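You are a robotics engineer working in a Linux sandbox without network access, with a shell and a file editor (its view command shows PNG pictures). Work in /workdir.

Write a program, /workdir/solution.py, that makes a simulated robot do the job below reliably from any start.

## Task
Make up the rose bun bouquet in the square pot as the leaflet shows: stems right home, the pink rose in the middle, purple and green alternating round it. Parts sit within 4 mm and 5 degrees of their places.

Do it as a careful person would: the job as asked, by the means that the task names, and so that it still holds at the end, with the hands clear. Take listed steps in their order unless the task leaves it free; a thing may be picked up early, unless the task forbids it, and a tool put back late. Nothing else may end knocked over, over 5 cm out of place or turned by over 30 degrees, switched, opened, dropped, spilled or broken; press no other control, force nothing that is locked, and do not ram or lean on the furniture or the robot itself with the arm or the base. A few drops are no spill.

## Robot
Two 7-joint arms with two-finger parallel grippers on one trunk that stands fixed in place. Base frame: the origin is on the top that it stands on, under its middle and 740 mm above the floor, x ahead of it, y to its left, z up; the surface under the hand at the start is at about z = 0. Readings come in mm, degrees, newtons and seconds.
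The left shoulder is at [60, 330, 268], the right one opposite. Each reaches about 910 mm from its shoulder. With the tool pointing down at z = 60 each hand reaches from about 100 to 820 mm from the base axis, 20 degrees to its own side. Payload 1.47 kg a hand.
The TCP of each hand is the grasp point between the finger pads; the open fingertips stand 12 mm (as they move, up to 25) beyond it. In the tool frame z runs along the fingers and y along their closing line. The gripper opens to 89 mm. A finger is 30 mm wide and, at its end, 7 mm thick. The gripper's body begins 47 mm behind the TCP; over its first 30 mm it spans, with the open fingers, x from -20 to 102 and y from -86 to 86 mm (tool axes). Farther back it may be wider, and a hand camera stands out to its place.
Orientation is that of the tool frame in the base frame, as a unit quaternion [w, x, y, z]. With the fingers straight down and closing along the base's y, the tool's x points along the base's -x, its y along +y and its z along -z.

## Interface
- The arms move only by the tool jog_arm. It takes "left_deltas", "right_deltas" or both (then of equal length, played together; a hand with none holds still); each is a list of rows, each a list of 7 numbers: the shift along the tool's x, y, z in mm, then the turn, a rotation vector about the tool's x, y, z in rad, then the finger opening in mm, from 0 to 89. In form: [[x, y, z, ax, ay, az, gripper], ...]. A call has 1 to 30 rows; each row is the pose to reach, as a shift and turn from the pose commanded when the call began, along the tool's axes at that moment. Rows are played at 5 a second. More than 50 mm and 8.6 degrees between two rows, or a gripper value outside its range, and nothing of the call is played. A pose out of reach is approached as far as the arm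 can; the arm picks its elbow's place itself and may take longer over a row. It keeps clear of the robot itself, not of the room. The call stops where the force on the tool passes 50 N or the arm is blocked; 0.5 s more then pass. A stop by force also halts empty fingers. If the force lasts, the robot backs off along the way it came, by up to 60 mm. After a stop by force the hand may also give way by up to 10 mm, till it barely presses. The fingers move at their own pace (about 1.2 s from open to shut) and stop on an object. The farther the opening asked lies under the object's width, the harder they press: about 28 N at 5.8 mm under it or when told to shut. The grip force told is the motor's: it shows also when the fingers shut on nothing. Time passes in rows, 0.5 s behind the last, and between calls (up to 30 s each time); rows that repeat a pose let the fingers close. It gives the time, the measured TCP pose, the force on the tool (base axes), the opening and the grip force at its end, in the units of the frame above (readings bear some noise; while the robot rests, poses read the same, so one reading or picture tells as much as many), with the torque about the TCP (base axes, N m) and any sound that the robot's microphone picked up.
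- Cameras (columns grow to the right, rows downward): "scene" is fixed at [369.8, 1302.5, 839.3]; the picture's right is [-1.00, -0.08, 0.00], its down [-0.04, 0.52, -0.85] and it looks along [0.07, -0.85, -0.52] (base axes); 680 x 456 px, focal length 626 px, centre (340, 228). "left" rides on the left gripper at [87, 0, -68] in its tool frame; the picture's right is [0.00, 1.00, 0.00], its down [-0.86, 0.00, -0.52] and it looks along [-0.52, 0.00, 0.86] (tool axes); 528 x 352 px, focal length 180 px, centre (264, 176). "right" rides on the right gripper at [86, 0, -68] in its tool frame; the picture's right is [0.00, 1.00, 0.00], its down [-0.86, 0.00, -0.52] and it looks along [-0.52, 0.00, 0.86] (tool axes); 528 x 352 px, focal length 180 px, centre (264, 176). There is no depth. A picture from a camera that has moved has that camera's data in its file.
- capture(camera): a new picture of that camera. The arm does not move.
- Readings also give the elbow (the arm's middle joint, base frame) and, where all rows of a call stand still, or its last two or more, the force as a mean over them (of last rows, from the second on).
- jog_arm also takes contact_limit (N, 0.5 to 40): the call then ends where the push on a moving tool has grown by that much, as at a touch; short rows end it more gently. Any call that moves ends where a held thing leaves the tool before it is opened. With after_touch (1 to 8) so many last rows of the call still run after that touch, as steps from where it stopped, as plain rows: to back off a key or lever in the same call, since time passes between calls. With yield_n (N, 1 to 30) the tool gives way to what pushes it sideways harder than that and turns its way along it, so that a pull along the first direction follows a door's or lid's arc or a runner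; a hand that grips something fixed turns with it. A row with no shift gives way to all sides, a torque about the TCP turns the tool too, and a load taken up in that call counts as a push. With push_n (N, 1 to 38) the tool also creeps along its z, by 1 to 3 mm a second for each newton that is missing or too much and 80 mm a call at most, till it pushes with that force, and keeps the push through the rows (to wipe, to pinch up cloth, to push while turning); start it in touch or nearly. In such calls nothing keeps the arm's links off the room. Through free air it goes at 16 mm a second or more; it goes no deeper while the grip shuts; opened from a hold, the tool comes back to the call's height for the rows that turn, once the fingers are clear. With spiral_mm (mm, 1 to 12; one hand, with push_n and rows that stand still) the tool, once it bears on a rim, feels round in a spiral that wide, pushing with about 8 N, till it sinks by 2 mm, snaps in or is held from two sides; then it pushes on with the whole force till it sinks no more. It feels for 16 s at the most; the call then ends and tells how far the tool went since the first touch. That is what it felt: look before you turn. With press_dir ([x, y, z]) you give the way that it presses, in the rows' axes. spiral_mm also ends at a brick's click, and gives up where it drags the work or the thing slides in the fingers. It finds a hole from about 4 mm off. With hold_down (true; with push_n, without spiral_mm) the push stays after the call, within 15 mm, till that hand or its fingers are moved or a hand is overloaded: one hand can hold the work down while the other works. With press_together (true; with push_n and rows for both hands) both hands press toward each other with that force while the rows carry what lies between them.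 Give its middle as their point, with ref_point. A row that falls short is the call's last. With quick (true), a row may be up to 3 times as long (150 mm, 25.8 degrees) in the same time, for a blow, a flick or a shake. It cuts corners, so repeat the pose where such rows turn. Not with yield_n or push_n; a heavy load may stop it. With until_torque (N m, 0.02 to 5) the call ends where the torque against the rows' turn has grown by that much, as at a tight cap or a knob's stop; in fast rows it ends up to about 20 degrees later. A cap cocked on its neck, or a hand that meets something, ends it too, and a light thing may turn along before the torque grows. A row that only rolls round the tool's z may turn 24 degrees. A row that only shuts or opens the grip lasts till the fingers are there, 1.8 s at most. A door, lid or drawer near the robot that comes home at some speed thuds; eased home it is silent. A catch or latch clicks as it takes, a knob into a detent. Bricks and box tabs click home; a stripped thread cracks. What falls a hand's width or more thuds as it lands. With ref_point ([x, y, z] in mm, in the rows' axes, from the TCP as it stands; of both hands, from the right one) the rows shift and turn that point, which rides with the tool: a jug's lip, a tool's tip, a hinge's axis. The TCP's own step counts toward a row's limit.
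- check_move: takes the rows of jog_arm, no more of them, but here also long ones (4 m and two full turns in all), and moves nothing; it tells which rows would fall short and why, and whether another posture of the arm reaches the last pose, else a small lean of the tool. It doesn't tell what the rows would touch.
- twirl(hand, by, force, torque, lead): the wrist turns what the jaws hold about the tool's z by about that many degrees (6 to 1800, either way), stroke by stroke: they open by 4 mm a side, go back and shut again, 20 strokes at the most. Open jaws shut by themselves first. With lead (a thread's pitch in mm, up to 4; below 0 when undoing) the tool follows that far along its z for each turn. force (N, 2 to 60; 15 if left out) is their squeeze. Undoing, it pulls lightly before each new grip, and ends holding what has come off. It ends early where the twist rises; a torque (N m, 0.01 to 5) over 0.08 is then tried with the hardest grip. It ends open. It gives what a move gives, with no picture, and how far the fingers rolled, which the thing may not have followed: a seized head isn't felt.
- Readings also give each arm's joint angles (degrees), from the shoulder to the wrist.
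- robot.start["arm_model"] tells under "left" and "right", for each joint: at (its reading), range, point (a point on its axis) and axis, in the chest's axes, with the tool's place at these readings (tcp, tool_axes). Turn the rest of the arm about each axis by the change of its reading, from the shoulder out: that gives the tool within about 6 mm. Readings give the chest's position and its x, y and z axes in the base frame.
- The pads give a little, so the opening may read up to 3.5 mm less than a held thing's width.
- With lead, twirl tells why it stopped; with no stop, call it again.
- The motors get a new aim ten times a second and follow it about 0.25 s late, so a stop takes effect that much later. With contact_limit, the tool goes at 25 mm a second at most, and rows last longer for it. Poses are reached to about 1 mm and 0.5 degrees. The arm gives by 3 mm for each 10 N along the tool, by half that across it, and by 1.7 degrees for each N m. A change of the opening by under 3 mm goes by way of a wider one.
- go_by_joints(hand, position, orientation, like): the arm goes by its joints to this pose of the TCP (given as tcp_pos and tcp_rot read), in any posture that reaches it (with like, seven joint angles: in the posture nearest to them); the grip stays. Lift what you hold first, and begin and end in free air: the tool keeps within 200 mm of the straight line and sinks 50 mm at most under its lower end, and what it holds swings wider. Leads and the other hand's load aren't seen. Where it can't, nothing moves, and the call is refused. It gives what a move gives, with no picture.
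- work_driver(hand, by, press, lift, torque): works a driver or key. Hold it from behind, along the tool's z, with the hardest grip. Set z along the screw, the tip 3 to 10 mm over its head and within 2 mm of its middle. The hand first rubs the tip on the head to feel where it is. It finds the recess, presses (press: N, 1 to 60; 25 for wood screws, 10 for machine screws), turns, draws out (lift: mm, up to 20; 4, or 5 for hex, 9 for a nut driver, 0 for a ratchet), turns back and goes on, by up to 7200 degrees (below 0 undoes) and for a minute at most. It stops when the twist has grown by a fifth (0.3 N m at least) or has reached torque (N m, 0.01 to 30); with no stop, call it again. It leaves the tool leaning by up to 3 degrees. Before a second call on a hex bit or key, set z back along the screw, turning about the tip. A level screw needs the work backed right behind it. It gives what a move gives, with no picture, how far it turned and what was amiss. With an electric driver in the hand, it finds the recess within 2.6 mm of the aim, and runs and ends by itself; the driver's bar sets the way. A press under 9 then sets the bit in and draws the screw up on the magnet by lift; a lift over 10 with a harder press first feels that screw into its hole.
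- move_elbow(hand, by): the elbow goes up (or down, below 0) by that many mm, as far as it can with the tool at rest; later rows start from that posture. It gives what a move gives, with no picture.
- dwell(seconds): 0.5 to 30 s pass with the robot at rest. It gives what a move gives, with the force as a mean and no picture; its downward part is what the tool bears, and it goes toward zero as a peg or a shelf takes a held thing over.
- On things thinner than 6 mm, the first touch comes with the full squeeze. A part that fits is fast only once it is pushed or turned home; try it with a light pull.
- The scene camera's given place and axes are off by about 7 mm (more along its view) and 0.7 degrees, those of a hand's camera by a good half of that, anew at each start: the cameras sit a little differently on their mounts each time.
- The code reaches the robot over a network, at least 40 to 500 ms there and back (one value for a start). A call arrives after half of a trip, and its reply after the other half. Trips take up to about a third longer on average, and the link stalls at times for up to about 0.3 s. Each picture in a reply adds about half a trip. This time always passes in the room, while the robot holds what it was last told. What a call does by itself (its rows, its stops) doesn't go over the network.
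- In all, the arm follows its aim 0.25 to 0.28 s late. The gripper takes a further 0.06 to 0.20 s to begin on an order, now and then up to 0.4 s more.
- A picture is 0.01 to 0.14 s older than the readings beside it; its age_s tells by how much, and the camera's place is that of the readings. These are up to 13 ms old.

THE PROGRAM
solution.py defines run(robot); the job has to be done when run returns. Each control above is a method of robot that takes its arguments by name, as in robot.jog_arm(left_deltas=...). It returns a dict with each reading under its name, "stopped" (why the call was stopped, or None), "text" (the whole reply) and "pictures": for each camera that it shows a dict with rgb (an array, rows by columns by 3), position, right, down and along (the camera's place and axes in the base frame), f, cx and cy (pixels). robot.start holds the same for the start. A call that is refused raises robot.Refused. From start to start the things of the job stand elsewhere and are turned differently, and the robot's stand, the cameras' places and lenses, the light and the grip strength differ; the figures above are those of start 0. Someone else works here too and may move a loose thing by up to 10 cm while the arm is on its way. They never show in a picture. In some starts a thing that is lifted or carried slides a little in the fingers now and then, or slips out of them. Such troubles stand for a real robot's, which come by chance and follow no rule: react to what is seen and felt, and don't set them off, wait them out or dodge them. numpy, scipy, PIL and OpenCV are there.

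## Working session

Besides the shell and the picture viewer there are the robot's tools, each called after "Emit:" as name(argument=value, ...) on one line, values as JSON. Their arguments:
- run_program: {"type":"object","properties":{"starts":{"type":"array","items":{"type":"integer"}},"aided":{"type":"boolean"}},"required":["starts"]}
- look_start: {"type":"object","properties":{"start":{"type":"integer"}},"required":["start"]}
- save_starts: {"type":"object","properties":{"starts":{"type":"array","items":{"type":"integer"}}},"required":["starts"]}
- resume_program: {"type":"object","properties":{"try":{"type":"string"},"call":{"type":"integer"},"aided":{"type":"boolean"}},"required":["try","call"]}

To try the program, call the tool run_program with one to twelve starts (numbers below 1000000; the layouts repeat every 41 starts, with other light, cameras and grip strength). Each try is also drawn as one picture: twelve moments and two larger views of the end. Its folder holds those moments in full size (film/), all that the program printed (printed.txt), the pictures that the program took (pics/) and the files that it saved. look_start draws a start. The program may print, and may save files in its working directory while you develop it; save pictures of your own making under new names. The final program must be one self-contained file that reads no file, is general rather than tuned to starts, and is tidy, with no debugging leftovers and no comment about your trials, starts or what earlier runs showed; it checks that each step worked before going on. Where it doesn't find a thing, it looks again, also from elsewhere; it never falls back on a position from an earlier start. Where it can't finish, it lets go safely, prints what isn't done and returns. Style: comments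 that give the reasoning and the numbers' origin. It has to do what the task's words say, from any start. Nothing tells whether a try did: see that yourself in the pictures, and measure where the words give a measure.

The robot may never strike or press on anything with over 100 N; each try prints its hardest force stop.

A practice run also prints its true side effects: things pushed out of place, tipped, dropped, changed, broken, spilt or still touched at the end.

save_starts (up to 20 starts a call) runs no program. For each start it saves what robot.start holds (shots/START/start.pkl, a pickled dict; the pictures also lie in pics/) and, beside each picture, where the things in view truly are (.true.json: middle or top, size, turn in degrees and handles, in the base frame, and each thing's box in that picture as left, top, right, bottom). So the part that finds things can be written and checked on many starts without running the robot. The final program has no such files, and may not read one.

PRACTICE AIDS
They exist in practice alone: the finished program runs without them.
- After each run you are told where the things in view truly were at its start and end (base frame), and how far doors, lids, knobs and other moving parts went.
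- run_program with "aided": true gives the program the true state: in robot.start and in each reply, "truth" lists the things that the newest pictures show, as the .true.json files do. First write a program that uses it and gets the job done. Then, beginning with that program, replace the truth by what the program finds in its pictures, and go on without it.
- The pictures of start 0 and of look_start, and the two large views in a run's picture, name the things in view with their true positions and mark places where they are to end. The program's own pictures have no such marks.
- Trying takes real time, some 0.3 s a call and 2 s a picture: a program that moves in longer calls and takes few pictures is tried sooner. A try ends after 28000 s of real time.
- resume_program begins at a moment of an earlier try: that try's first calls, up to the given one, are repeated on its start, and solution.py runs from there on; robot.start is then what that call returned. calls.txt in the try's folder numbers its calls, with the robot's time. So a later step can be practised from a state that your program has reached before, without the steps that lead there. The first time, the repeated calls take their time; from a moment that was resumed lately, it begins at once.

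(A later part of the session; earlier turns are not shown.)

```bash
cd /workdir; cat src/f_find.py src/g_stock.py
```

```text
# ------------------------------------------------------------------ finding the table

FLOOR_DEPTH = 740.0


def plan_grid(low, high, cell, z=0.0):
    """Points of a level grid, rows along y and columns along x."""
    return np.dstack(np.meshgrid(np.arange(low[0], high[0], cell), np.arange(low[1], high[1], cell), z))


def votes(views, colours, points, blur=0.0, without=()):
    """For each point, its mean likeness to the colours in the views that see it.

    Near views count more. Also tells how many views see each point.
    without: convex pieces whose colour is left out.
    """
    total = np.zeros(points.shape[:-1] + (len(colours),))
    weights, seen = np.zeros((2,) + points.shape[:-1])
    for view in views:
        like = np.dstack([view.like(colour) for colour in colours])
        for piece in without:
            if view.local(piece)[:, 2].min() > 15:
                fill(like, view.project(piece), 0)
        like = cv2.GaussianBlur(like, (0, 0), blur).reshape(like.shape) if blur else like
        uv, far = view.project(points), dist(points, view.eye)
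        sees = sample(view.sight(), uv, cv2.INTER_NEAREST) > far
        weight = sees * np.minimum(1, (550 / far) ** 2)
        total += weight[..., None] * sample(like, uv)
        weights += weight
        seen += sees
    return *np.moveaxis(total, -1, 0) / np.maximum(weights, 1e-6), seen


def find_table(views, feet):
    """The table's corners, and a wall along each edge where something plain is seen instead of the floor."""
    grid = plan_grid((-900, -1400), (1600, 1400), 8)
    wood, seen = votes(views, ["wood"], grid)
    labels, _ = ndimage.label(ndimage.binary_opening((wood > 0.5) & (seen >= 2), iterations=2))
    sizes = np.bincount(labels.ravel())
    # Things on the table may cut its picture in pieces; each large piece belongs to it.
    top = (labels > 0) & (sizes[labels] > 0.1 * sizes[1:].max(initial=0))
    if top.sum() < 2000:
        raise Trouble("the table is not to be seen")
    corners = np.c_[cv2.boxPoints(cv2.minAreaRect(grid[top][:, :2].astype(np.float32))), np.zeros(4)]
    walls = []
    for a, b in zip(corners, np.roll(corners, -1, 0)):
        out = unit((a + b) / 2 - corners.mean(0))
        beyond = np.linspace(a, b, 60)[3:-3, None] + np.arange(40, 300, 20)[:, None] * out
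        plain, beside = [], []
        for view in views:
            seen = beyond[view.sees(beyond)]
            plain += list(sample(view.like("plain"), view.project(seen)))
            # The rays that tell most are those that would reach the floor close beside this edge.
            floor = seen + (seen - view.eye) * FLOOR_DEPTH / view.eye[2] - (a + b) / 2
            beside += list((np.abs(floor @ unit(b - a)) < dist(a, b) / 2 + 200) & (floor @ out < 1300))
        plain = np.compress(beside, plain) if sum(beside) >= 50 else plain
        if len(plain) < 50 or np.mean(plain) > 0.06:
            # A wall cannot stand within the 155 mm that a shoulder sweeps.
            walls.append(Convex([-out], [-max(out @ a - 10, (feet @ out).max() + 155)]))
    return corners, walls


def on_table(corners, points, margin):
    sides = unit(corners[[1, 3]] - corners[0])
    half = dist(corners[[1, 3]], corners[0]) / 2
    return (np.abs((points - corners.mean(0)) @ sides.T) < half - margin).all(-1)


# ------------------------------------------------------------------ finding things on it

def oblong(half_x, half_y, x0=0.0, y0=0.0):
    return lambda x, y: (np.abs(x - x0) < half_x) & (np.abs(y - y0) < half_y)


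def border(half_x, half_y, width):
    return lambda x, y: oblong(half_x + width, half_y + width)(x, y) & ~oblong(half_x, half_y)(x, y)


def rack_holes(x, y):
    return np.hypot(np.abs(np.abs(x) - 82) - 41, y) < 4


def filled(colour, z, half_x, half_y, weight, width=16):
    return [(colour, z, oblong(half_x, half_y), weight), (colour, z, border(half_x, half_y, width), -weight)]


# How the rectangular things look from above: (colour, height, area, weight of its mean likeness).
POT_LOOK = (filled("wood", 80, 50, 50, -1) + [("white", 80, oblong(50, 50), 0.5),
                                              ("purple", 42, border(42, 42, 10), 2)])
BOARD_LOOK = filled("wood", 8, *BOARD_HALF[:2], -1) + [("white", 8, oblong(*BOARD_HALF[:2]), 0.5)]
RACK_LOOK = filled("smooth", 40, 155, 30, 1, 12) + [("dot", 40, rack_holes, 0.5)]
LEAFLET_LOOK = [("wood", 0, oblong(*LEAFLET_HALF[:2]), -2), ("wood", 0, oblong(210, 10, 0, -106), 1),
                ("wood", 0, oblong(10, 60, -220, -36), 0.5), ("wood", 0, oblong(10, 60, 220, -36), 0.5)]


def locate(views, look, low, high, cell, angles, corners):
    """Where, between low and high, a thing with that look fits best: its pose and score."""
    maps = {}
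    for colour, z, _, _ in look:
        if (colour, z) not in maps:
            grid = plan_grid(low - 240, high + 240, cell, z)
            like, seen = votes(views, [colour], grid)
            # What is unseen or off the table speaks neither for a thing nor against it.
            known = (seen > 1) & on_table(corners, grid, 0)
            maps[colour, z] = np.where(known, like, 0.5 * (colour == "wood")).astype(np.float32)
    half = cell * (235 // cell)
    offsets = plan_grid((-half, -half), (half + 1, half + 1), cell)
    inside = ((grid >= low) & (grid <= high))[..., :2].all(2)
    best = (None, -np.inf)
    for angle in angles:
        x, y, _ = np.moveaxis(offsets @ turn(angle * UP), 2, 0)
        kernels = dict.fromkeys(maps, 0)
        for colour, z, area, weight in look:
            kernels[colour, z] += weight * area(x, y) / max(area(x, y).sum(), 1)
        score = np.where(inside, sum(cv2.filter2D(maps[key], -1, kernels[key]) for key in maps), -9)
        if score.max() > best[1]:
            best = pose(grid.reshape(-1, 3)[score.argmax()] * [1, 1, 0], turn(angle * UP)), score.max()
    return best


def find_rectangle(views, look, symmetry, corners):
    """Search the whole table coarsely, then finely round the best place."""
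    T, _ = locate(views, look, corners.min(0), corners.max(0), 6, np.radians(range(0, symmetry, 4)), corners)
    angles = np.arctan2(T[1, 0], T[0, 0]) + np.radians(np.arange(-4, 4.1, 0.5))
    return locate(views, look, T[:3, 3] - 14, T[:3, 3] + 14, 2, angles, corners)


ROSE_COLOURS = ("green", "purple", "pink")
COLOURS = ("stem",) + ROSE_COLOURS


def colour_cells(views, colours, corners, without=()):
    """The cells of a 10 mm grid over the table, and how full each is of each colour."""
    grid = plan_grid(corners.min(0), corners.max(0), 10)
    cells = grid + np.arange(10, 330, 10)[:, None, None, None] * UP
    inside = np.broadcast_to(on_table(corners, grid, 0), cells.shape[:3])
    volumes = np.zeros((len(colours) + 1,) + inside.shape)
    volumes[:, inside] = votes(views, colours, cells[inside], without=without)
    return cells, ndimage.uniform_filter(volumes[:-1] * (volumes[-1] >= 3), (1, 2, 3, 3))


def blobs(cells, volume):
    """Where a colour is densest. First come those that stand alone, unlike the leaves of a plant."""
    peaks = (volume == ndimage.maximum_filter(volume, 5)) & (volume > 0.55)
    alone = volume - ndimage.uniform_filter(volume, 11, mode="nearest")
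    return cells[peaks][np.argsort(-alone[peaks])]


def directions(n):
    """n directions spread evenly over the sphere."""
    z = np.linspace(1, -1, n)
    return heading(np.arange(n) * np.pi * (3 - 5 ** 0.5)) * np.sqrt(1 - z ** 2)[:, None] + np.outer(z, UP)


def densest(views, colour, near):
    """The middle of the blob of that colour near a point."""
    steps = np.arange(-28, 29, 4.0)
    cube = near + np.stack(np.meshgrid(steps, steps, steps), -1)
    weight = votes(views, [colour], cube)[0] ** 4 * (dist(cube, near) < 29) * (cube[..., 2] > 0) + 1e-9
    return (cube * weight[..., None]).sum((0, 1, 2)) / weight.sum()


def stalk_guesses(views, blob, rim):
    """Likely poses of a stem or holder that has its cup near the blob.

    Its cup and rod must lie on green, and the air round the rod must not.
    """
    low = np.r_[blob[:2] - rim - 20, 0]
    cells = np.moveaxis(np.mgrid[:rim / 2 + 10, :rim / 2 + 10, :(blob[2] + rim) / 4 + 5], 0, -1) * 4 + low
    volume = votes(views, ["stem"], cells, 0.7)[0]
    cup = np.vstack([ring(22, 4, 10), ring(16, -5, 5)])
    stalk = np.outer(np.linspace(-28, 22 - rim, 10), UP)
    points = np.vstack([cup, stalk, ring(16, -45, 6), ring(16, -75, 6)])
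    weights = np.repeat([1.5 / len(cup), 1 / len(stalk), -0.05], [len(cup), len(stalk), 12])
    shifts = np.mgrid[-4:5, -4:5, -4:5].reshape(3, -1).T * 5.0
    at = blob + shifts[np.linalg.norm(shifts, axis=1) < 21]
    # The ways to rest: the axis, and between which heights the lower end then is. It stands (on the
    # table or in the rack), stands on its cup, lies, or leans on something.
    ways = [(UP[None], -5, 50), (-UP[None], rim - 5, rim + 13), (spins(3)[:, :3, :3] @ Stem.rest[:3, 2], -1, 7),
            (directions(1000), -4, 10), (directions(600), 10, 50)]
    guesses = []
    for axes, lowest, highest in ways:
        end = at[:, None, 2] - (rim - 9) * axes[:, 2]
        k, n = np.nonzero((end > lowest) & (end < highest))
        index = np.rint((at[k, None] + (points @ frame(axes).swapaxes(1, 2))[n] - low) / 4).astype(int)
        score = volume[tuple(np.moveaxis(index.clip(0, np.subtract(volume.shape, 1)), 2, 0))] @ weights
        if score.max(initial=0) > 1:
            guesses.append(pose(at[k[score.argmax()]], frame(axes[n[score.argmax()]])) @ pose((9 - rim) * UP))
    return guesses


def turned_by_leaves(views, T):
    """The holder's pose, turned about its axis so that its leaves lie on green."""
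    turned = T @ spins(3)[:30]
    return turned[votes(views, ["stem"], carry(turned, Holder.leaf_points))[0].mean(1).argmax()]


def clutter(cells):
    """Obstacles from heaps of green cells (the plant, the ball of twine), each down to the table."""
    tree = cKDTree(cells[:, :2])
    count, heap = connected_components(tree.sparse_distance_matrix(tree, 25))
    solids = []
    for points in (cells[heap == k] for k in range(count) if (heap == k).sum() >= 10):
        points = np.unique(np.vstack([points * (1, 1, share) for share in np.linspace(0, 1, 9)]) // 20, axis=0)
        # Thin outer leaves do not fill a cell, so the balls are made larger than the cells.
        solids.append(Balls(np.c_[20 * points + 10, np.full(len(points), 26)]))
    return solids


# ------------------------------------------------------------------ what is where

# How far a part may be expected to shift and turn from where it is thought to be: along the base's
# axes if it stands in the room, along the tool's if it is held.
ANY_WAY = (6, 6, 6, 0.2, 0.2, 0.2)
SLIDING = (6, 6, 0.3, 0.005, 0.005, 0.15)
IN_FINGERS = (8, 0.7, 8, 0.05, 0.3, 0.05)
# A part that is where it is thought to be has over half its outline on edges; by chance, a third is.
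GOOD_SHARE = 0.45
TABLE = Convex([UP], [0])
KIT = {"pot": 1, "holder": 1, "stem": 4, "green rose": 2, "purple rose": 2, "pink rose": 1}


def near(views, part):
    return [view for view in views if dist(view.eye, part.centre) < 800]


class Stock:
    """The things on the table, as a set of views shows them."""

    def __init__(self, views, corners):
        self.corners, self.parts = corners, []
        leaflet, self.board, rack = (find_rectangle(views, look, symmetry, corners)[0]
                                     for look, symmetry in ((LEAFLET_LOOK, 360), (BOARD_LOOK, 180),
                                                            (RACK_LOOK, 180)))
        self.fixtures = [leaflet_solid(leaflet, 8), Box(self.board @ pose(4 * UP), BOARD_HALF),
                         Box(rack @ pose(20 * UP), np.add(RACK_HALF, (2, 1, 0)))]
        cells, (stem_green, *rose_colours) = colour_cells(views, COLOURS, corners)
        cups = [densest(views, "stem", p) for p in self.unexplained(blobs(cells, stem_green)[:20])]
        if not self.find_bouquet(views, cups + [densest(views, "pink", p) for p in blobs(cells, rose_colours[2])[:3]]):
            self.find_holder(views, cups)
            self.adopt(views, [Pot(find_rectangle(views, POT_LOOK, 90, corners)[0])], SLIDING)
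        self.find_stems(views, blobs(cells, stem_green))
        for colour, volume in zip(ROSE_COLOURS, rose_colours):
            self.find_roses(views, colour, blobs(cells, volume))
        known = [piece for part in self.parts for piece in part.pieces()]
        cells = cells[colour_cells(views, ["stem"], corners, known)[1][0] > 0.5]
        self.fixtures += clutter(cells[gaps_at(cells, self.solids()) > 15])

    def named(self, name):
        return [part for part in self.parts if part.name == name]

    def missing(self):
        return [name for name, count in KIT.items() if len(self.named(name)) < count]

    @property
    def holder(self):
        return next(iter(self.named("holder")), None)

    @property
    def begun(self):
        return bool(self.holder) and self.holder.seat is not None

    def taken(self, seat):
        """The part that is fitted there (a pose in the holder's frame), or None."""
        return next((part for part in self.parts if part.seat is not None
                     and dist(part.seat[:3, 3], seat[:3, 3]) < 10), None)

    def solids(self, *but):
        return self.fixtures + [solid for part in self.parts if part not in but for solid in part.solids()]

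    def over_board(self, points):
        """How far within the board's edge the points lie, seen from above."""
        return (BOARD_HALF[:2] - np.abs(carry(inverse(self.board), points)[..., :2])).min(-1)

    def fit(self, part, views, slack, axes=np.eye(3), reaches=(10, 6, 3, 2, 2), T=None):
        alike = [piece for other in self.parts if other is not part and other.colour == part.colour
                 for piece in other.pieces()]
        if part.roughness:
            # A rose is nearly round, and its outline says little about how it is turned.
            slack = np.minimum(slack, (9, 9, 9, 0.03, 0.03, 0.03))
        start = part if T is None else part.moved_to(T)
        return fit(views, start, slack, axes, reaches, alike, self.solids(part))

    def best_fit(self, guesses, views, slack, reaches):
        """The guess that fits the views best, moved to its fitted pose; None if none fits well.

        The likelier guesses come first, and a later one has to be clearly better.
        """
        best, found = GOOD_SHARE, None
        for part in guesses:
            result = self.fit(part, near(views, part), slack, reaches=reaches)
            # Only what stands in the rack's holes can be partly inside it.
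            sunk = clearance(carry_balls(result.T, part.balls)[None], [TABLE] + self.fixtures[1:3])[0] < -5
            if result.share > best and result.seen > 70 and not (sunk and result.T[2, 2] < 0.98):
                best, found = result.share + 0.02, part.moved_to(result.T)
        return found

    def adopt(self, views, guesses, slack):
        found = self.best_fit(guesses, views, slack, (4, 3, 2, 2))
        if found:
            self.parts.append(found)
        return found

    def unexplained(self, points):
        """Those of the points that belong to nothing in stock, as it grows."""
        return (p for p in points if gaps_at(p[None], self.fixtures[:1])[0] > 0 and
                gaps_at(p[None], [s for part in self.parts for s in part.solids()])[0] > 4)

    def find_holder(self, views, cups):
        """It stands on the table; failing that, it lies or leans anyhow."""
        upright = [pose([*cup[:2], 0]) for cup in cups if abs(cup[2] - HOLDER_TOP + 9) < 15]
        if not self.adopt(views, [Holder(turned_by_leaves(views, T)) for T in upright], SLIDING):
            self.adopt(views, [Holder(turned_by_leaves(views, T)) for cup in cups
                               for T in stalk_guesses(views, cup, HOLDER_TOP)], ANY_WAY)

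    def find_bouquet(self, views, tops):
        """Whether the holder stands in the pot under one of these points; if so, note all that is fitted."""
        best, found = GOOD_SHARE, []
        for top in (top for top in tops if abs(top[2] - POT_FLOOR - HOLDER_TOP) < 22):
            T = turned_by_leaves(views, pose([*top[:2], POT_FLOOR]))
            # The stems' cups, halfway between the leaves, may have been taken for leaves.
            for T in (T, T @ pose(R=turn(45 * DEG * UP))):
                self.assemble(views, T)
                result = self.fit(self.holder, near(views, self.holder), SLIDING, reaches=(4, 3, 2, 2))
                if result.share > best and result.seen > 70:
                    self.put_at(self.holder, result.T)
                    self.assemble(views, self.holder.T)
                    best, found = result.share, self.parts
        self.parts = found
        return bool(found)

    def assemble(self, views, T):
        """Take stock of a bouquet with its holder at T: which sockets have stems, and which cups roses."""
        def add(part, seat):
            self.parts.append(part)
            self.seat(part, seat)

        self.parts, rose_seats = [], [ON_TOP]
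        add(Holder(T), np.eye(4))
        add(Pot(None), inverse(IN_POT))
        for seat in STEM_SEATS:
            cup = carry(T @ seat, ring(16, STEM_LENGTH - 7, 8))
            if np.sum(votes(views, COLOURS, cup)[:-1], 0).mean() > 0.8:
                add(Stem(None), seat)
                rose_seats.append(seat @ IN_CUP)
        for seat in rose_seats:
            likeness = np.mean(votes(views, ROSE_COLOURS, carry(T @ seat, ring(8, 24, 6)))[:-1], 1)
            if likeness.max() > 0.6:
                add(Rose(None, ROSE_COLOURS[likeness.argmax()]), seat)

    def find_stems(self, views, places):
        for blob in self.unexplained(places[:30]):
            if len(self.named("stem")) < KIT["stem"]:
                self.adopt(views, [Stem(T) for T in stalk_guesses(views, blob, STEM_LENGTH)], ANY_WAY)

    def find_roses(self, views, colour, places):
        for blob in self.unexplained(places[:6]):
            if len(self.named(colour + " rose")) < KIT[colour + " rose"]:
                self.adopt(views, [Rose(pose(densest(views, colour, blob) - Rose.middle * UP), colour)], ANY_WAY)

    def stands_flat(self, rose):
        """A rose's base is 36 mm across; with its middle just off the board, it leans on the edge."""
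        return rose.tilt < 20 * DEG and not -24 < self.over_board(rose.centre) < 4

    def free_spots(self, part, room):
        """Places on the table or the board with that much room round them, the roomiest first."""
        spots = plan_grid(self.corners.min(0), self.corners.max(0), 25).reshape(-1, 3)
        on_board = (self.over_board(spots) > 30) & isinstance(part, Rose)
        spots[on_board, 2] = 2 * BOARD_HALF[2]
        solids = MAST + [solid for solid in self.solids(part) if solid is not self.fixtures[1]]
        gap = np.min([gaps_at(spots + z * UP, solids, 160) for z in (20, 80)], 0)
        gap = np.where(on_board, gap, np.minimum(gap, -self.over_board(spots)))
        order = np.argsort(-gap - 200 * on_board)
        return spots[order[(gap[order] > room) & on_table(self.corners, spots[order], 100)]]

    def seat(self, part, seat):
        """Note that the part is fitted, with that pose in the holder's frame."""
        part.seat, part.T = seat, self.holder.T @ seat

    def unseat(self, part, T):
        """Note that the part is loose again, and with it whatever sits on it."""
        if isinstance(part, Holder):
            loose = self.parts
        else:
            loose = [part, self.taken(part.seat @ IN_CUP) if isinstance(part, Stem) else None]
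        for other in filter(None, loose):
            other.seat = None
        part.T = T

    def keep_off(self, part):
        """Someone has moved the part: till it is found, it may be anywhere within 100 mm."""
        height = HOLDER_TOP + 80 if part.seat is not None else carry(part.T, part.marks)[:, 2].max()
        self.fixtures.append(Cylinder(pose(part.centre * [1, 1, 0]), 0, height, 170))

    def put_at(self, part, T):
        """Note a part's pose; the holder takes along what is fitted to it."""
        part.T = T
        if isinstance(part, Stem):
            part.T = pose(T[:3, 3], frame(T[:3, 2]))
        if isinstance(part, (Pot, Holder)) and part.tilt < 2 * DEG:
            floor = POT_FLOOR * (T[2, 3] > POT_FLOOR / 2)
            if abs(T[2, 3] - floor) < 2:
                part.T = pose([*part.centre[:2], floor], frame(UP, T[:3, 0]))
        if isinstance(part, Rose) and part.seat is None and self.stands_flat(part):
            floor = 2 * BOARD_HALF[2] * (self.over_board(part.centre) > 0)
            if abs(T[2, 3] - floor) < 4:
                part.T = pose([*part.centre[:2], floor])
        if isinstance(part, Holder):
            for other in self.parts:
                if other.seat is not None:
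                    self.seat(other, other.seat)
```

```bash
cd /workdir; cat src/h_hand.py src/j_room.py
```

```text
# ------------------------------------------------------------------ moving

class Hand:
    """One arm with its gripper and camera."""

    def __init__(self, robot, name, room):
        self.robot, self.name, self.room = robot, name, room
        self.arm = Arm(robot.start, name)
        self.camera = Camera(robot.start["pictures"][name], robot.start[name + "_tcp_pos"])
        self.other = None
        self.part = self.grasp = None  # what it holds, and how
        self.shunned = []  # postures that it failed to get to
        self.read(robot.start)
        self.opening = min(self.width, OPEN)

    def read(self, reply):
        w, x, y, z = reply[self.name + "_tcp_rot"]
        self.T = pose(reply[self.name + "_tcp_pos"], Rotation.from_quat([x, y, z, w]).as_matrix())
        self.q = np.radians(reply[self.name + "_joint angles"])
        self.width = reply[self.name + "_width"]
        self.pressing = reply[self.name + "_finger_force"] > 3
        if self.part:
            self.part.T = self.T @ inverse(self.grasp.T)

    @property
    def load(self):
        """Balls of what it holds, in the tool frame."""
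        return carry_balls(inverse(self.grasp.T), self.part.balls) if self.part else np.zeros((0, 4))

    def grips(self, grasp):
        """Whether the fingers bear on something as wide as that grasp takes."""
        return self.pressing and abs(self.width - grasp.width) < 3.5

    def look(self):
        picture = self.robot.capture(camera=self.name)["pictures"][self.name]
        body = [self.arm.balls(self.q)[0, :14], self.other.shape(self.other.q), MAST_BALLS,
                self.arm.column_balls, self.other.arm.column_balls, carry_balls(self.T, self.load)]
        return View(picture, self.camera, self.width, np.vstack(body))

    def blank_view(self):
        """A view that tells what this camera can see past its own fingers and their load."""
        view = View(self.robot.start["pictures"][self.name], self.camera, self.width)
        view.body = carry_balls(view.tool, self.load)
        return view

    def balls(self):
        return np.vstack([hand_balls(self.width), self.load])

    def shape(self, q):
        """The larger balls of this arm and its hand in a posture."""
        hand = hand_balls(OPEN)
        hand = np.vstack([hand[hand[:, 3] > 6], [(0, y, -5, 22) for y in (-48, 48)]])
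        return np.vstack([self.arm.balls(q)[0], carry_balls(self.arm.forward(q)[0], hand)])

    def body(self):
        """This arm as obstacles for the other."""
        return self.arm.column + [Balls(self.shape(self.q) + [0, 0, 0, 12])]

    def shoulder(self):
        """What of this arm cannot make way for the other."""
        return self.arm.column + [Cylinder(pose(self.arm.foot), 205, 450, 105)]

    def link_clearance(self, q, balls, solids):
        """For postures q: how clear the links are of the solids, and the hand (balls) of its own arm."""
        links, hand = self.arm.balls(q), carry_balls(self.arm.forward(q), balls)
        return np.minimum(clearance(links, solids), self.arm.own_clearance(links, hand))

    def clearances(self, q, balls, solids):
        """For postures q: the clearance of the hand (balls), and that of the links."""
        return clearance(carry_balls(self.arm.forward(q), balls), solids), self.link_clearance(q, balls, solids)

    def obstacles(self, *but):
        return self.room.solids(self.part, *but) + self.other.body()

    def cost(self, q):
        """How little the arm likes postures: those that are awkward, far off, or have failed."""
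        failed = sum(np.abs(q - bad).max(1) < 0.3 for bad in self.shunned)
        return self.arm.awkwardness(q) + 0.03 * np.abs(q - self.q).sum(1) + 6 * failed

    def jog(self, poses, opening=None, **options):
        """Play the poses as rows. Returns why the call was stopped, or None."""
        if opening is not None:
            self.opening = float(np.clip(opening, 0, OPEN))
        steps = inverse(self.T) @ np.array(poses)
        rows = np.c_[steps[:, :3, 3], turn_of(steps[:, :3, :3]), np.full(len(steps), self.opening)]
        try:
            reply = self.robot.jog_arm(**{self.name + "_deltas": rows.tolist()}, **options)
        except self.robot.Refused as refusal:
            raise Trouble(f"a move of the {self.name} hand was refused: {refusal}")
        self.read(reply)
        return reply["stopped"]

    def line(self, goal, step=25.0, **options):
        """Go straight to the pose. Returns why the call was stopped, or None."""
        start = self.T
        shift, spin = goal[:3, 3] - start[:3, 3], turn_of(goal[:3, :3] @ start[:3, :3].T)
        n = int(np.clip(np.ceil(max(np.linalg.norm(shift) / step, np.linalg.norm(spin) / 0.1)), 1, 30))
        share = np.arange(1, n + 1)[:, None] / n
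        return self.jog(pose(start[:3, 3] + share * shift, turn(share * spin) @ start[:3, :3]), **options)

    def reach(self, goal, step=25.0, **options):
        """Go straight to the pose, and make sure of being there."""
        stopped = self.line(goal, step, **options)
        miss = inverse(goal) @ self.T
        if stopped or np.linalg.norm(miss[:3, 3]) > 3 or np.linalg.norm(turn_of(miss[:3, :3])) > 2.5 * DEG:
            raise Trouble(f"the {self.name} hand fell short ({stopped or 'out of reach'})")

    def grip(self, opening):
        """Move the fingers and wait for them."""
        self.jog([self.T] * 2, opening)

    def press(self, direction, force, **options):
        """Creep that way till the push has that force."""
        self.jog([self.T] * 10, push_n=force, press_dir=(direction @ self.T[:3, :3]).tolist(), **options)

    def route(self, goal, solids):
        """Postures that lead to the goal by straight moves of the joints, clear of the solids.

        A road map of random postures is searched, and only the legs that are wanted get checked.
        """
        balls = self.balls()
        ends = np.array([self.q, goal])
        tips = self.arm.forward(ends)[:, :3, 3]
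        hand_room, link_room = self.clearances(ends, balls, solids)

        def free(q):
            # 25 mm all round, but no more than the ends have while the tool is near them.
            hand, links = self.clearances(q, balls, solids)
            away = dist(self.arm.forward(q)[:, None, :3, 3], tips)
            away += 60 * np.abs(q[:, None] - ends).max(2)
            return ((hand > np.minimum((hand_room - 1.5 + 0.12 * away).min(1), 25))
                    & (links > np.minimum((link_room - 3 + 0.03 * away).min(1), 10)))

        weights = np.array([1.3, 1.3, 1, 1, 0.5, 0.5, 0.25])
        rng = np.random.default_rng(0)
        nodes, blocked, checked = ends, set(), set()
        for spread in (0, 0.25, 0.5, 0.9):
            if spread:
                q = ends[0] + rng.uniform(-0.1, 1.1, (150, 1)).clip(0, 1) * (ends[1] - ends[0])
                q += spread * rng.normal(size=q.shape) * [1, 0.8, 0.5, 0.8, 1, 1, 1]
                q[:, 1] -= 0.5 * spread  # leaning back lifts the hand
                q = np.clip(q, self.arm.low + 0.12, self.arm.high - 0.12)
                nodes = np.vstack([nodes, q[free(q)][:70]])
            cost = dist(nodes[:, None] * weights, nodes * weights) + 0.15
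            for i, j in blocked:
                cost[i, j] = 0
            for _ in range(150):
                before = dijkstra(cost, indices=1, return_predecessors=True)[1]
                if before[0] < 0:
                    break
                path = [0]
                while path[-1] != 1:
                    path.append(before[path[-1]])
                for i, j in zip(path, path[1:]):
                    if (i, j) not in checked:
                        n = 3 + int(np.linalg.norm((nodes[i] - nodes[j]) * weights) / 0.03)
                        q = np.linspace(nodes[i], nodes[j], n)[1:-1]
                        if not (free(q[len(q) // 8::6]).all() and free(q).all()):
                            blocked |= {(i, j), (j, i)}
                            cost[i, j] = cost[j, i] = 0
                            break
                        checked.add((i, j))
                else:
                    return nodes[path[1:]]
        raise Hitch(f"no free way for the {self.name} arm")

    def legs(self, a, b):
        """Split a move of the joints till each leg keeps well within go_by_joints' bounds."""
        tips = self.arm.forward(np.linspace(a, b, 13))[:, :3, 3]
        if (dist(tips, np.linspace(tips[0], tips[-1], 13)).max() < 110
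                and tips[:, 2].min() > min(tips[0, 2], tips[-1, 2]) - 30):
            return [b]
        return self.legs(a, (a + b) / 2) + self.legs((a + b) / 2, b)

    def go(self, goal):
        """Bring the arm into the posture by a free way."""
        if np.abs(goal - self.q).max() < 0.3 * DEG:
            return
        try:
            for q in self.route(goal, self.obstacles()):
                for leg in self.legs(self.q, q):
                    self.swing(leg)
        except Hitch:
            self.shunned.append(goal)
            raise

    def swing(self, q, halvings=3):
        """One straight move of the joints; one that is refused as a whole often passes in parts."""
        T = self.arm.forward(q)[0]
        x, y, z, w = Rotation.from_matrix(T[:3, :3]).as_quat().tolist()
        try:
            reply = self.robot.go_by_joints(hand=self.name, position=T[:3, 3].tolist(),
                                            orientation=[w, x, y, z], like=np.degrees(q).tolist())
        except self.robot.Refused as refusal:
            if not halvings:
                raise Hitch(f"a move of the {self.name} arm was refused: {refusal}")
            self.swing((self.q + q) / 2, halvings - 1)
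            return self.swing(q, halvings - 1)
        self.read(reply)
        if reply["stopped"]:
            raise Trouble(f"the {self.name} arm was stopped: {reply['stopped']}")

    def go_to_best(self, q, cost):
        """Go to the cheapest of the postures that is clear and can be got to; tells which, or None."""
        if not len(q):
            return None
        hand, links = self.clearances(q, self.balls(), self.obstacles())
        clear = np.flatnonzero((hand > 25) & (links > 15))
        for k in clear[np.argsort(cost[clear])][:4]:
            try:
                self.go(q[k])
                return k
            except Hitch:
                continue
        return None


# ------------------------------------------------------------------ looking

class Room:
    """What is known of the surroundings, and the looking that finds it out."""

    def __init__(self, robot):
        self.hands = [Hand(robot, name, self) for name in HANDS]
        self.hands[0].other, self.hands[1].other = self.hands[::-1]
        self.feet = np.array([hand.arm.foot for hand in self.hands])
        self.rng = np.random.default_rng(0)
        self.corners, self.walls, self.stock, self.views = None, [], None, []

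    def solids(self, *but):
        # Till they are found, things may stand anywhere; the tallest, a plant, is 300 mm high.
        things = self.stock.solids(*but) if self.stock else [Blanket(300, self.feet)]
        return [TABLE] + MAST + self.walls + things

    def survey(self):
        """Find all things from high up; where one is missing, look from more places."""
        first = self.stock is None
        for hand in self.hands:
            self.rise(hand)
        self.views = self.first_look() if first else []
        for more in (10 if first else 14, 8, 8):
            self.stock = None
            self.look_round(more)
            if first:
                calibrate(self.views)
                self.corners, self.walls = find_table(self.views, self.feet)
            self.stock = Stock(self.views, self.corners)
            if not self.stock.missing():
                return

    def rise(self, hand):
        """Bring the empty hand up over everything, straight up as far as that way is free."""
        T = shifted(hand.T, np.outer(np.arange(0, max(400 - hand.T[2, 3], 1), 15), UP))
        q, free = hand.arm.track(T, np.tile(hand.q, (len(T), 1)))
        if self.stock:
            gap = np.minimum(*hand.clearances(q, hand.balls(), hand.obstacles()))
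            free &= gap > min(gap[0] - 2, 10)
        steps = np.cumprod(free).sum()
        if steps > 1:
            hand.line(T[steps - 1], 30)
        if self.stock and hand.T[2, 3] < 350:
            self.make_way(hand, [])
        hand.grip(OPEN)

    def first_look(self):
        """Turn each wrist round: that shows the table and the walls, with the arms still."""
        views = []
        for hand in self.hands:
            for roll in np.radians([135, 45, -45, -135]) * (1 if hand.q[6] > 0 else -1):
                with suppress(Hitch):
                    hand.go(np.r_[hand.q[:6], roll])
                    views.append(hand.look())
        self.corners, self.walls = find_table(views, self.feet)
        return views

    def high_postures(self, hand, spots):
        """Poses and postures with the fingers pointing down, high over the spots."""
        n = len(spots)
        T = pose(spots + UP * self.rng.uniform(355, 420, (n, 1)),
                 frame(np.tile(-UP, (n, 1)), heading(self.rng.uniform(0, 2 * np.pi, n))))
        T = T[hand.arm.in_reach(T)]
        index, q = hand.arm.postures(T, 1)
        return T[index], q

    def look_round(self, more):
        """Add views from high up, each where it shows most of what has been seen least."""
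        cells = plan_grid(self.corners.min(0), self.corners.max(0), 50).reshape(-1, 3)
        cells = cells[on_table(self.corners, cells, 10) & (dist(cells[:, None], self.feet).min(1) < 900)]

        def worth(view, points):
            return view.sees(points) * np.minimum(1, (520 / dist(points, view.eye)) ** 4)

        stations = {}
        for hand in self.hands:
            view = hand.blank_view()
            T, q = self.high_postures(hand, self.rng.choice(cells, 300))
            stations[hand] = q, np.array([worth(view, carry(view.tool @ back, cells)) for back in inverse(T)])
        for _ in range(more):
            cover = sum((worth(view, cells) for view in self.views), np.zeros(len(cells)))
            # Each camera needs seven views or so to be calibrated.
            gain = {hand: shows @ np.exp(-cover / 1.5) / (1 + hand.cost(q) / 3)
                    * (1 + (sum(view.camera is hand.camera for view in self.views) < 7))
                    for hand, (q, shows) in stations.items()}
            for hand in sorted(self.hands, key=lambda hand: -gain[hand].max()):
                k = hand.go_to_best(stations[hand][0], -gain[hand])
                if k is not None:
                    self.views.append(hand.look())
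                    stations[hand][1][k] = 0
                    break

    def make_way(self, hand, places):
        """Take this arm up, and out of the way that the other needs to work at the places."""
        shoulder = hand.other.arm.foot + 450 * UP
        lanes = [np.linspace(place + 350 * UP, end, 8) for place in places for end in (place, shoulder)]
        lanes = [Balls(np.c_[lane, np.zeros(len(lane))]) for lane in lanes]

        def crowding(q):
            balls = np.array([hand.shape(posture) for posture in q])
            return (330 - clearance(balls[:, 8:], lanes, 330)) / 30

        n = 150
        spots = hand.arm.foot + heading(self.rng.uniform(0, 2 * np.pi, n)) * self.rng.uniform(300, 480, (n, 1))
        q = self.high_postures(hand, spots)[1]
        cost = crowding(q) + hand.cost(q)
        if hand.T[2, 3] < 350 or crowding([hand.q])[0] > 1.5:
            hand.go_to_best(q, cost)

    def view_of(self, hand, part, earlier=()):
        """A close picture in which the part is in plain sight, from another side than the earlier ones."""
        n, marks, view = 500, carry(part.T, part.marks), hand.blank_view()
        aim = marks.mean(0)
        R = frame(-UP + self.rng.normal(0, 0.4, (n, 3)) * (1, 1, 0), heading(self.rng.uniform(0, 2 * np.pi, n)))
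        # The part is to appear in the middle of the picture's upper half, which the fingers leave free.
        ray = np.c_[self.rng.uniform(-0.6, 0.6, n), self.rng.uniform(-0.55, 0, n), np.ones(n)]
        far = self.rng.uniform(170, 330, n)
        T = pose(aim - (R @ carry(CAMERA, unit(ray) * far[:, None])[..., None])[..., 0], R)
        keep = hand.arm.in_reach(T) & (clearance(carry_balls(T, hand.balls()), hand.obstacles()) > 27)
        index, q = hand.arm.postures(T[keep], 1)
        T, far = T[keep][index], far[keep][index]
        eyes = carry(T, CAMERA[:3, 3])
        rays = marks[:, None] + unit(eyes[:, None] - marks)[:, :, None] * np.geomspace(8, 160, 8)[:, None]
        rays = np.concatenate([rays, 0 * rays[..., :1]], 3).reshape(-1, 8, 4)
        seen = (clearance(rays, self.solids(part, hand.part), 1) > 0).reshape(-1, len(marks))
        seen &= view.sees(carry(view.tool @ inverse(T), marks))
        cost = 8 * (1 - seen.mean(1)) + far / 80 + 0.5 * hand.cost(q) + 0.1 * np.abs(q - hand.q).sum(1)
        for other in earlier:
            cost += 4 * np.maximum(1 - angle_between(eyes - aim, other.eye - aim) / (55 * DEG), 0)
        if hand.go_to_best(q, cost) is None:
            raise Hitch(f"the {hand.name} hand cannot get a look at the {part.name}")
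        return hand.look()

    def close_views(self, hand, part):
        first = self.view_of(hand, part)
        return [first, self.view_of(hand, part, [first])]

    def measure(self, part, views):
        """Correct a part's pose from close pictures."""
        stock = self.stock
        standing = isinstance(part, (Pot, Holder)) and part.tilt < 2 * DEG
        result = stock.fit(part, views, SLIDING if standing else ANY_WAY)
        if isinstance(part, Stem) and result.share < 0.75:
            # From afar a stem's rod may have been hidden, so its direction is sought anew.
            guesses = [result.T] + stalk_guesses(views, carry(part.T, 106 * UP), STEM_LENGTH)
            result = max((stock.fit(part, views, ANY_WAY, T=T) for T in guesses), key=lambda r: r.seen * r.share)
        if result.share < GOOD_SHARE:
            stock.keep_off(part)
            raise Trouble(f"the {part.name} is not where it was")
        stock.put_at(part, result.T)

    def study(self, hand, part):
        """Measure a part's pose, and those of its loose neighbours, from two close pictures."""
        views = self.close_views(hand, part)
        self.measure(part, views)
        for other in self.stock.parts:
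            if other not in (part, hand.part) and other.seat is None and dist(other.centre, part.centre) < 130:
                result = self.stock.fit(other, views, SLIDING)
                if result.share > 0.6 and result.seen > 130:
                    self.stock.put_at(other, result.T)

    def has_moved(self, part, view):
        """Whether one picture shows that the part has left its place; None if it shows too little of it."""
        result = self.stock.fit(part, [view], SLIDING)
        if result.seen < 40:
            return None
        # One picture alone may be 2.5 mm off.
        shift = dist(carry(result.T, part.marks), carry(part.T, part.marks)).max()
        return bool(result.share < GOOD_SHARE or shift > 4)
```

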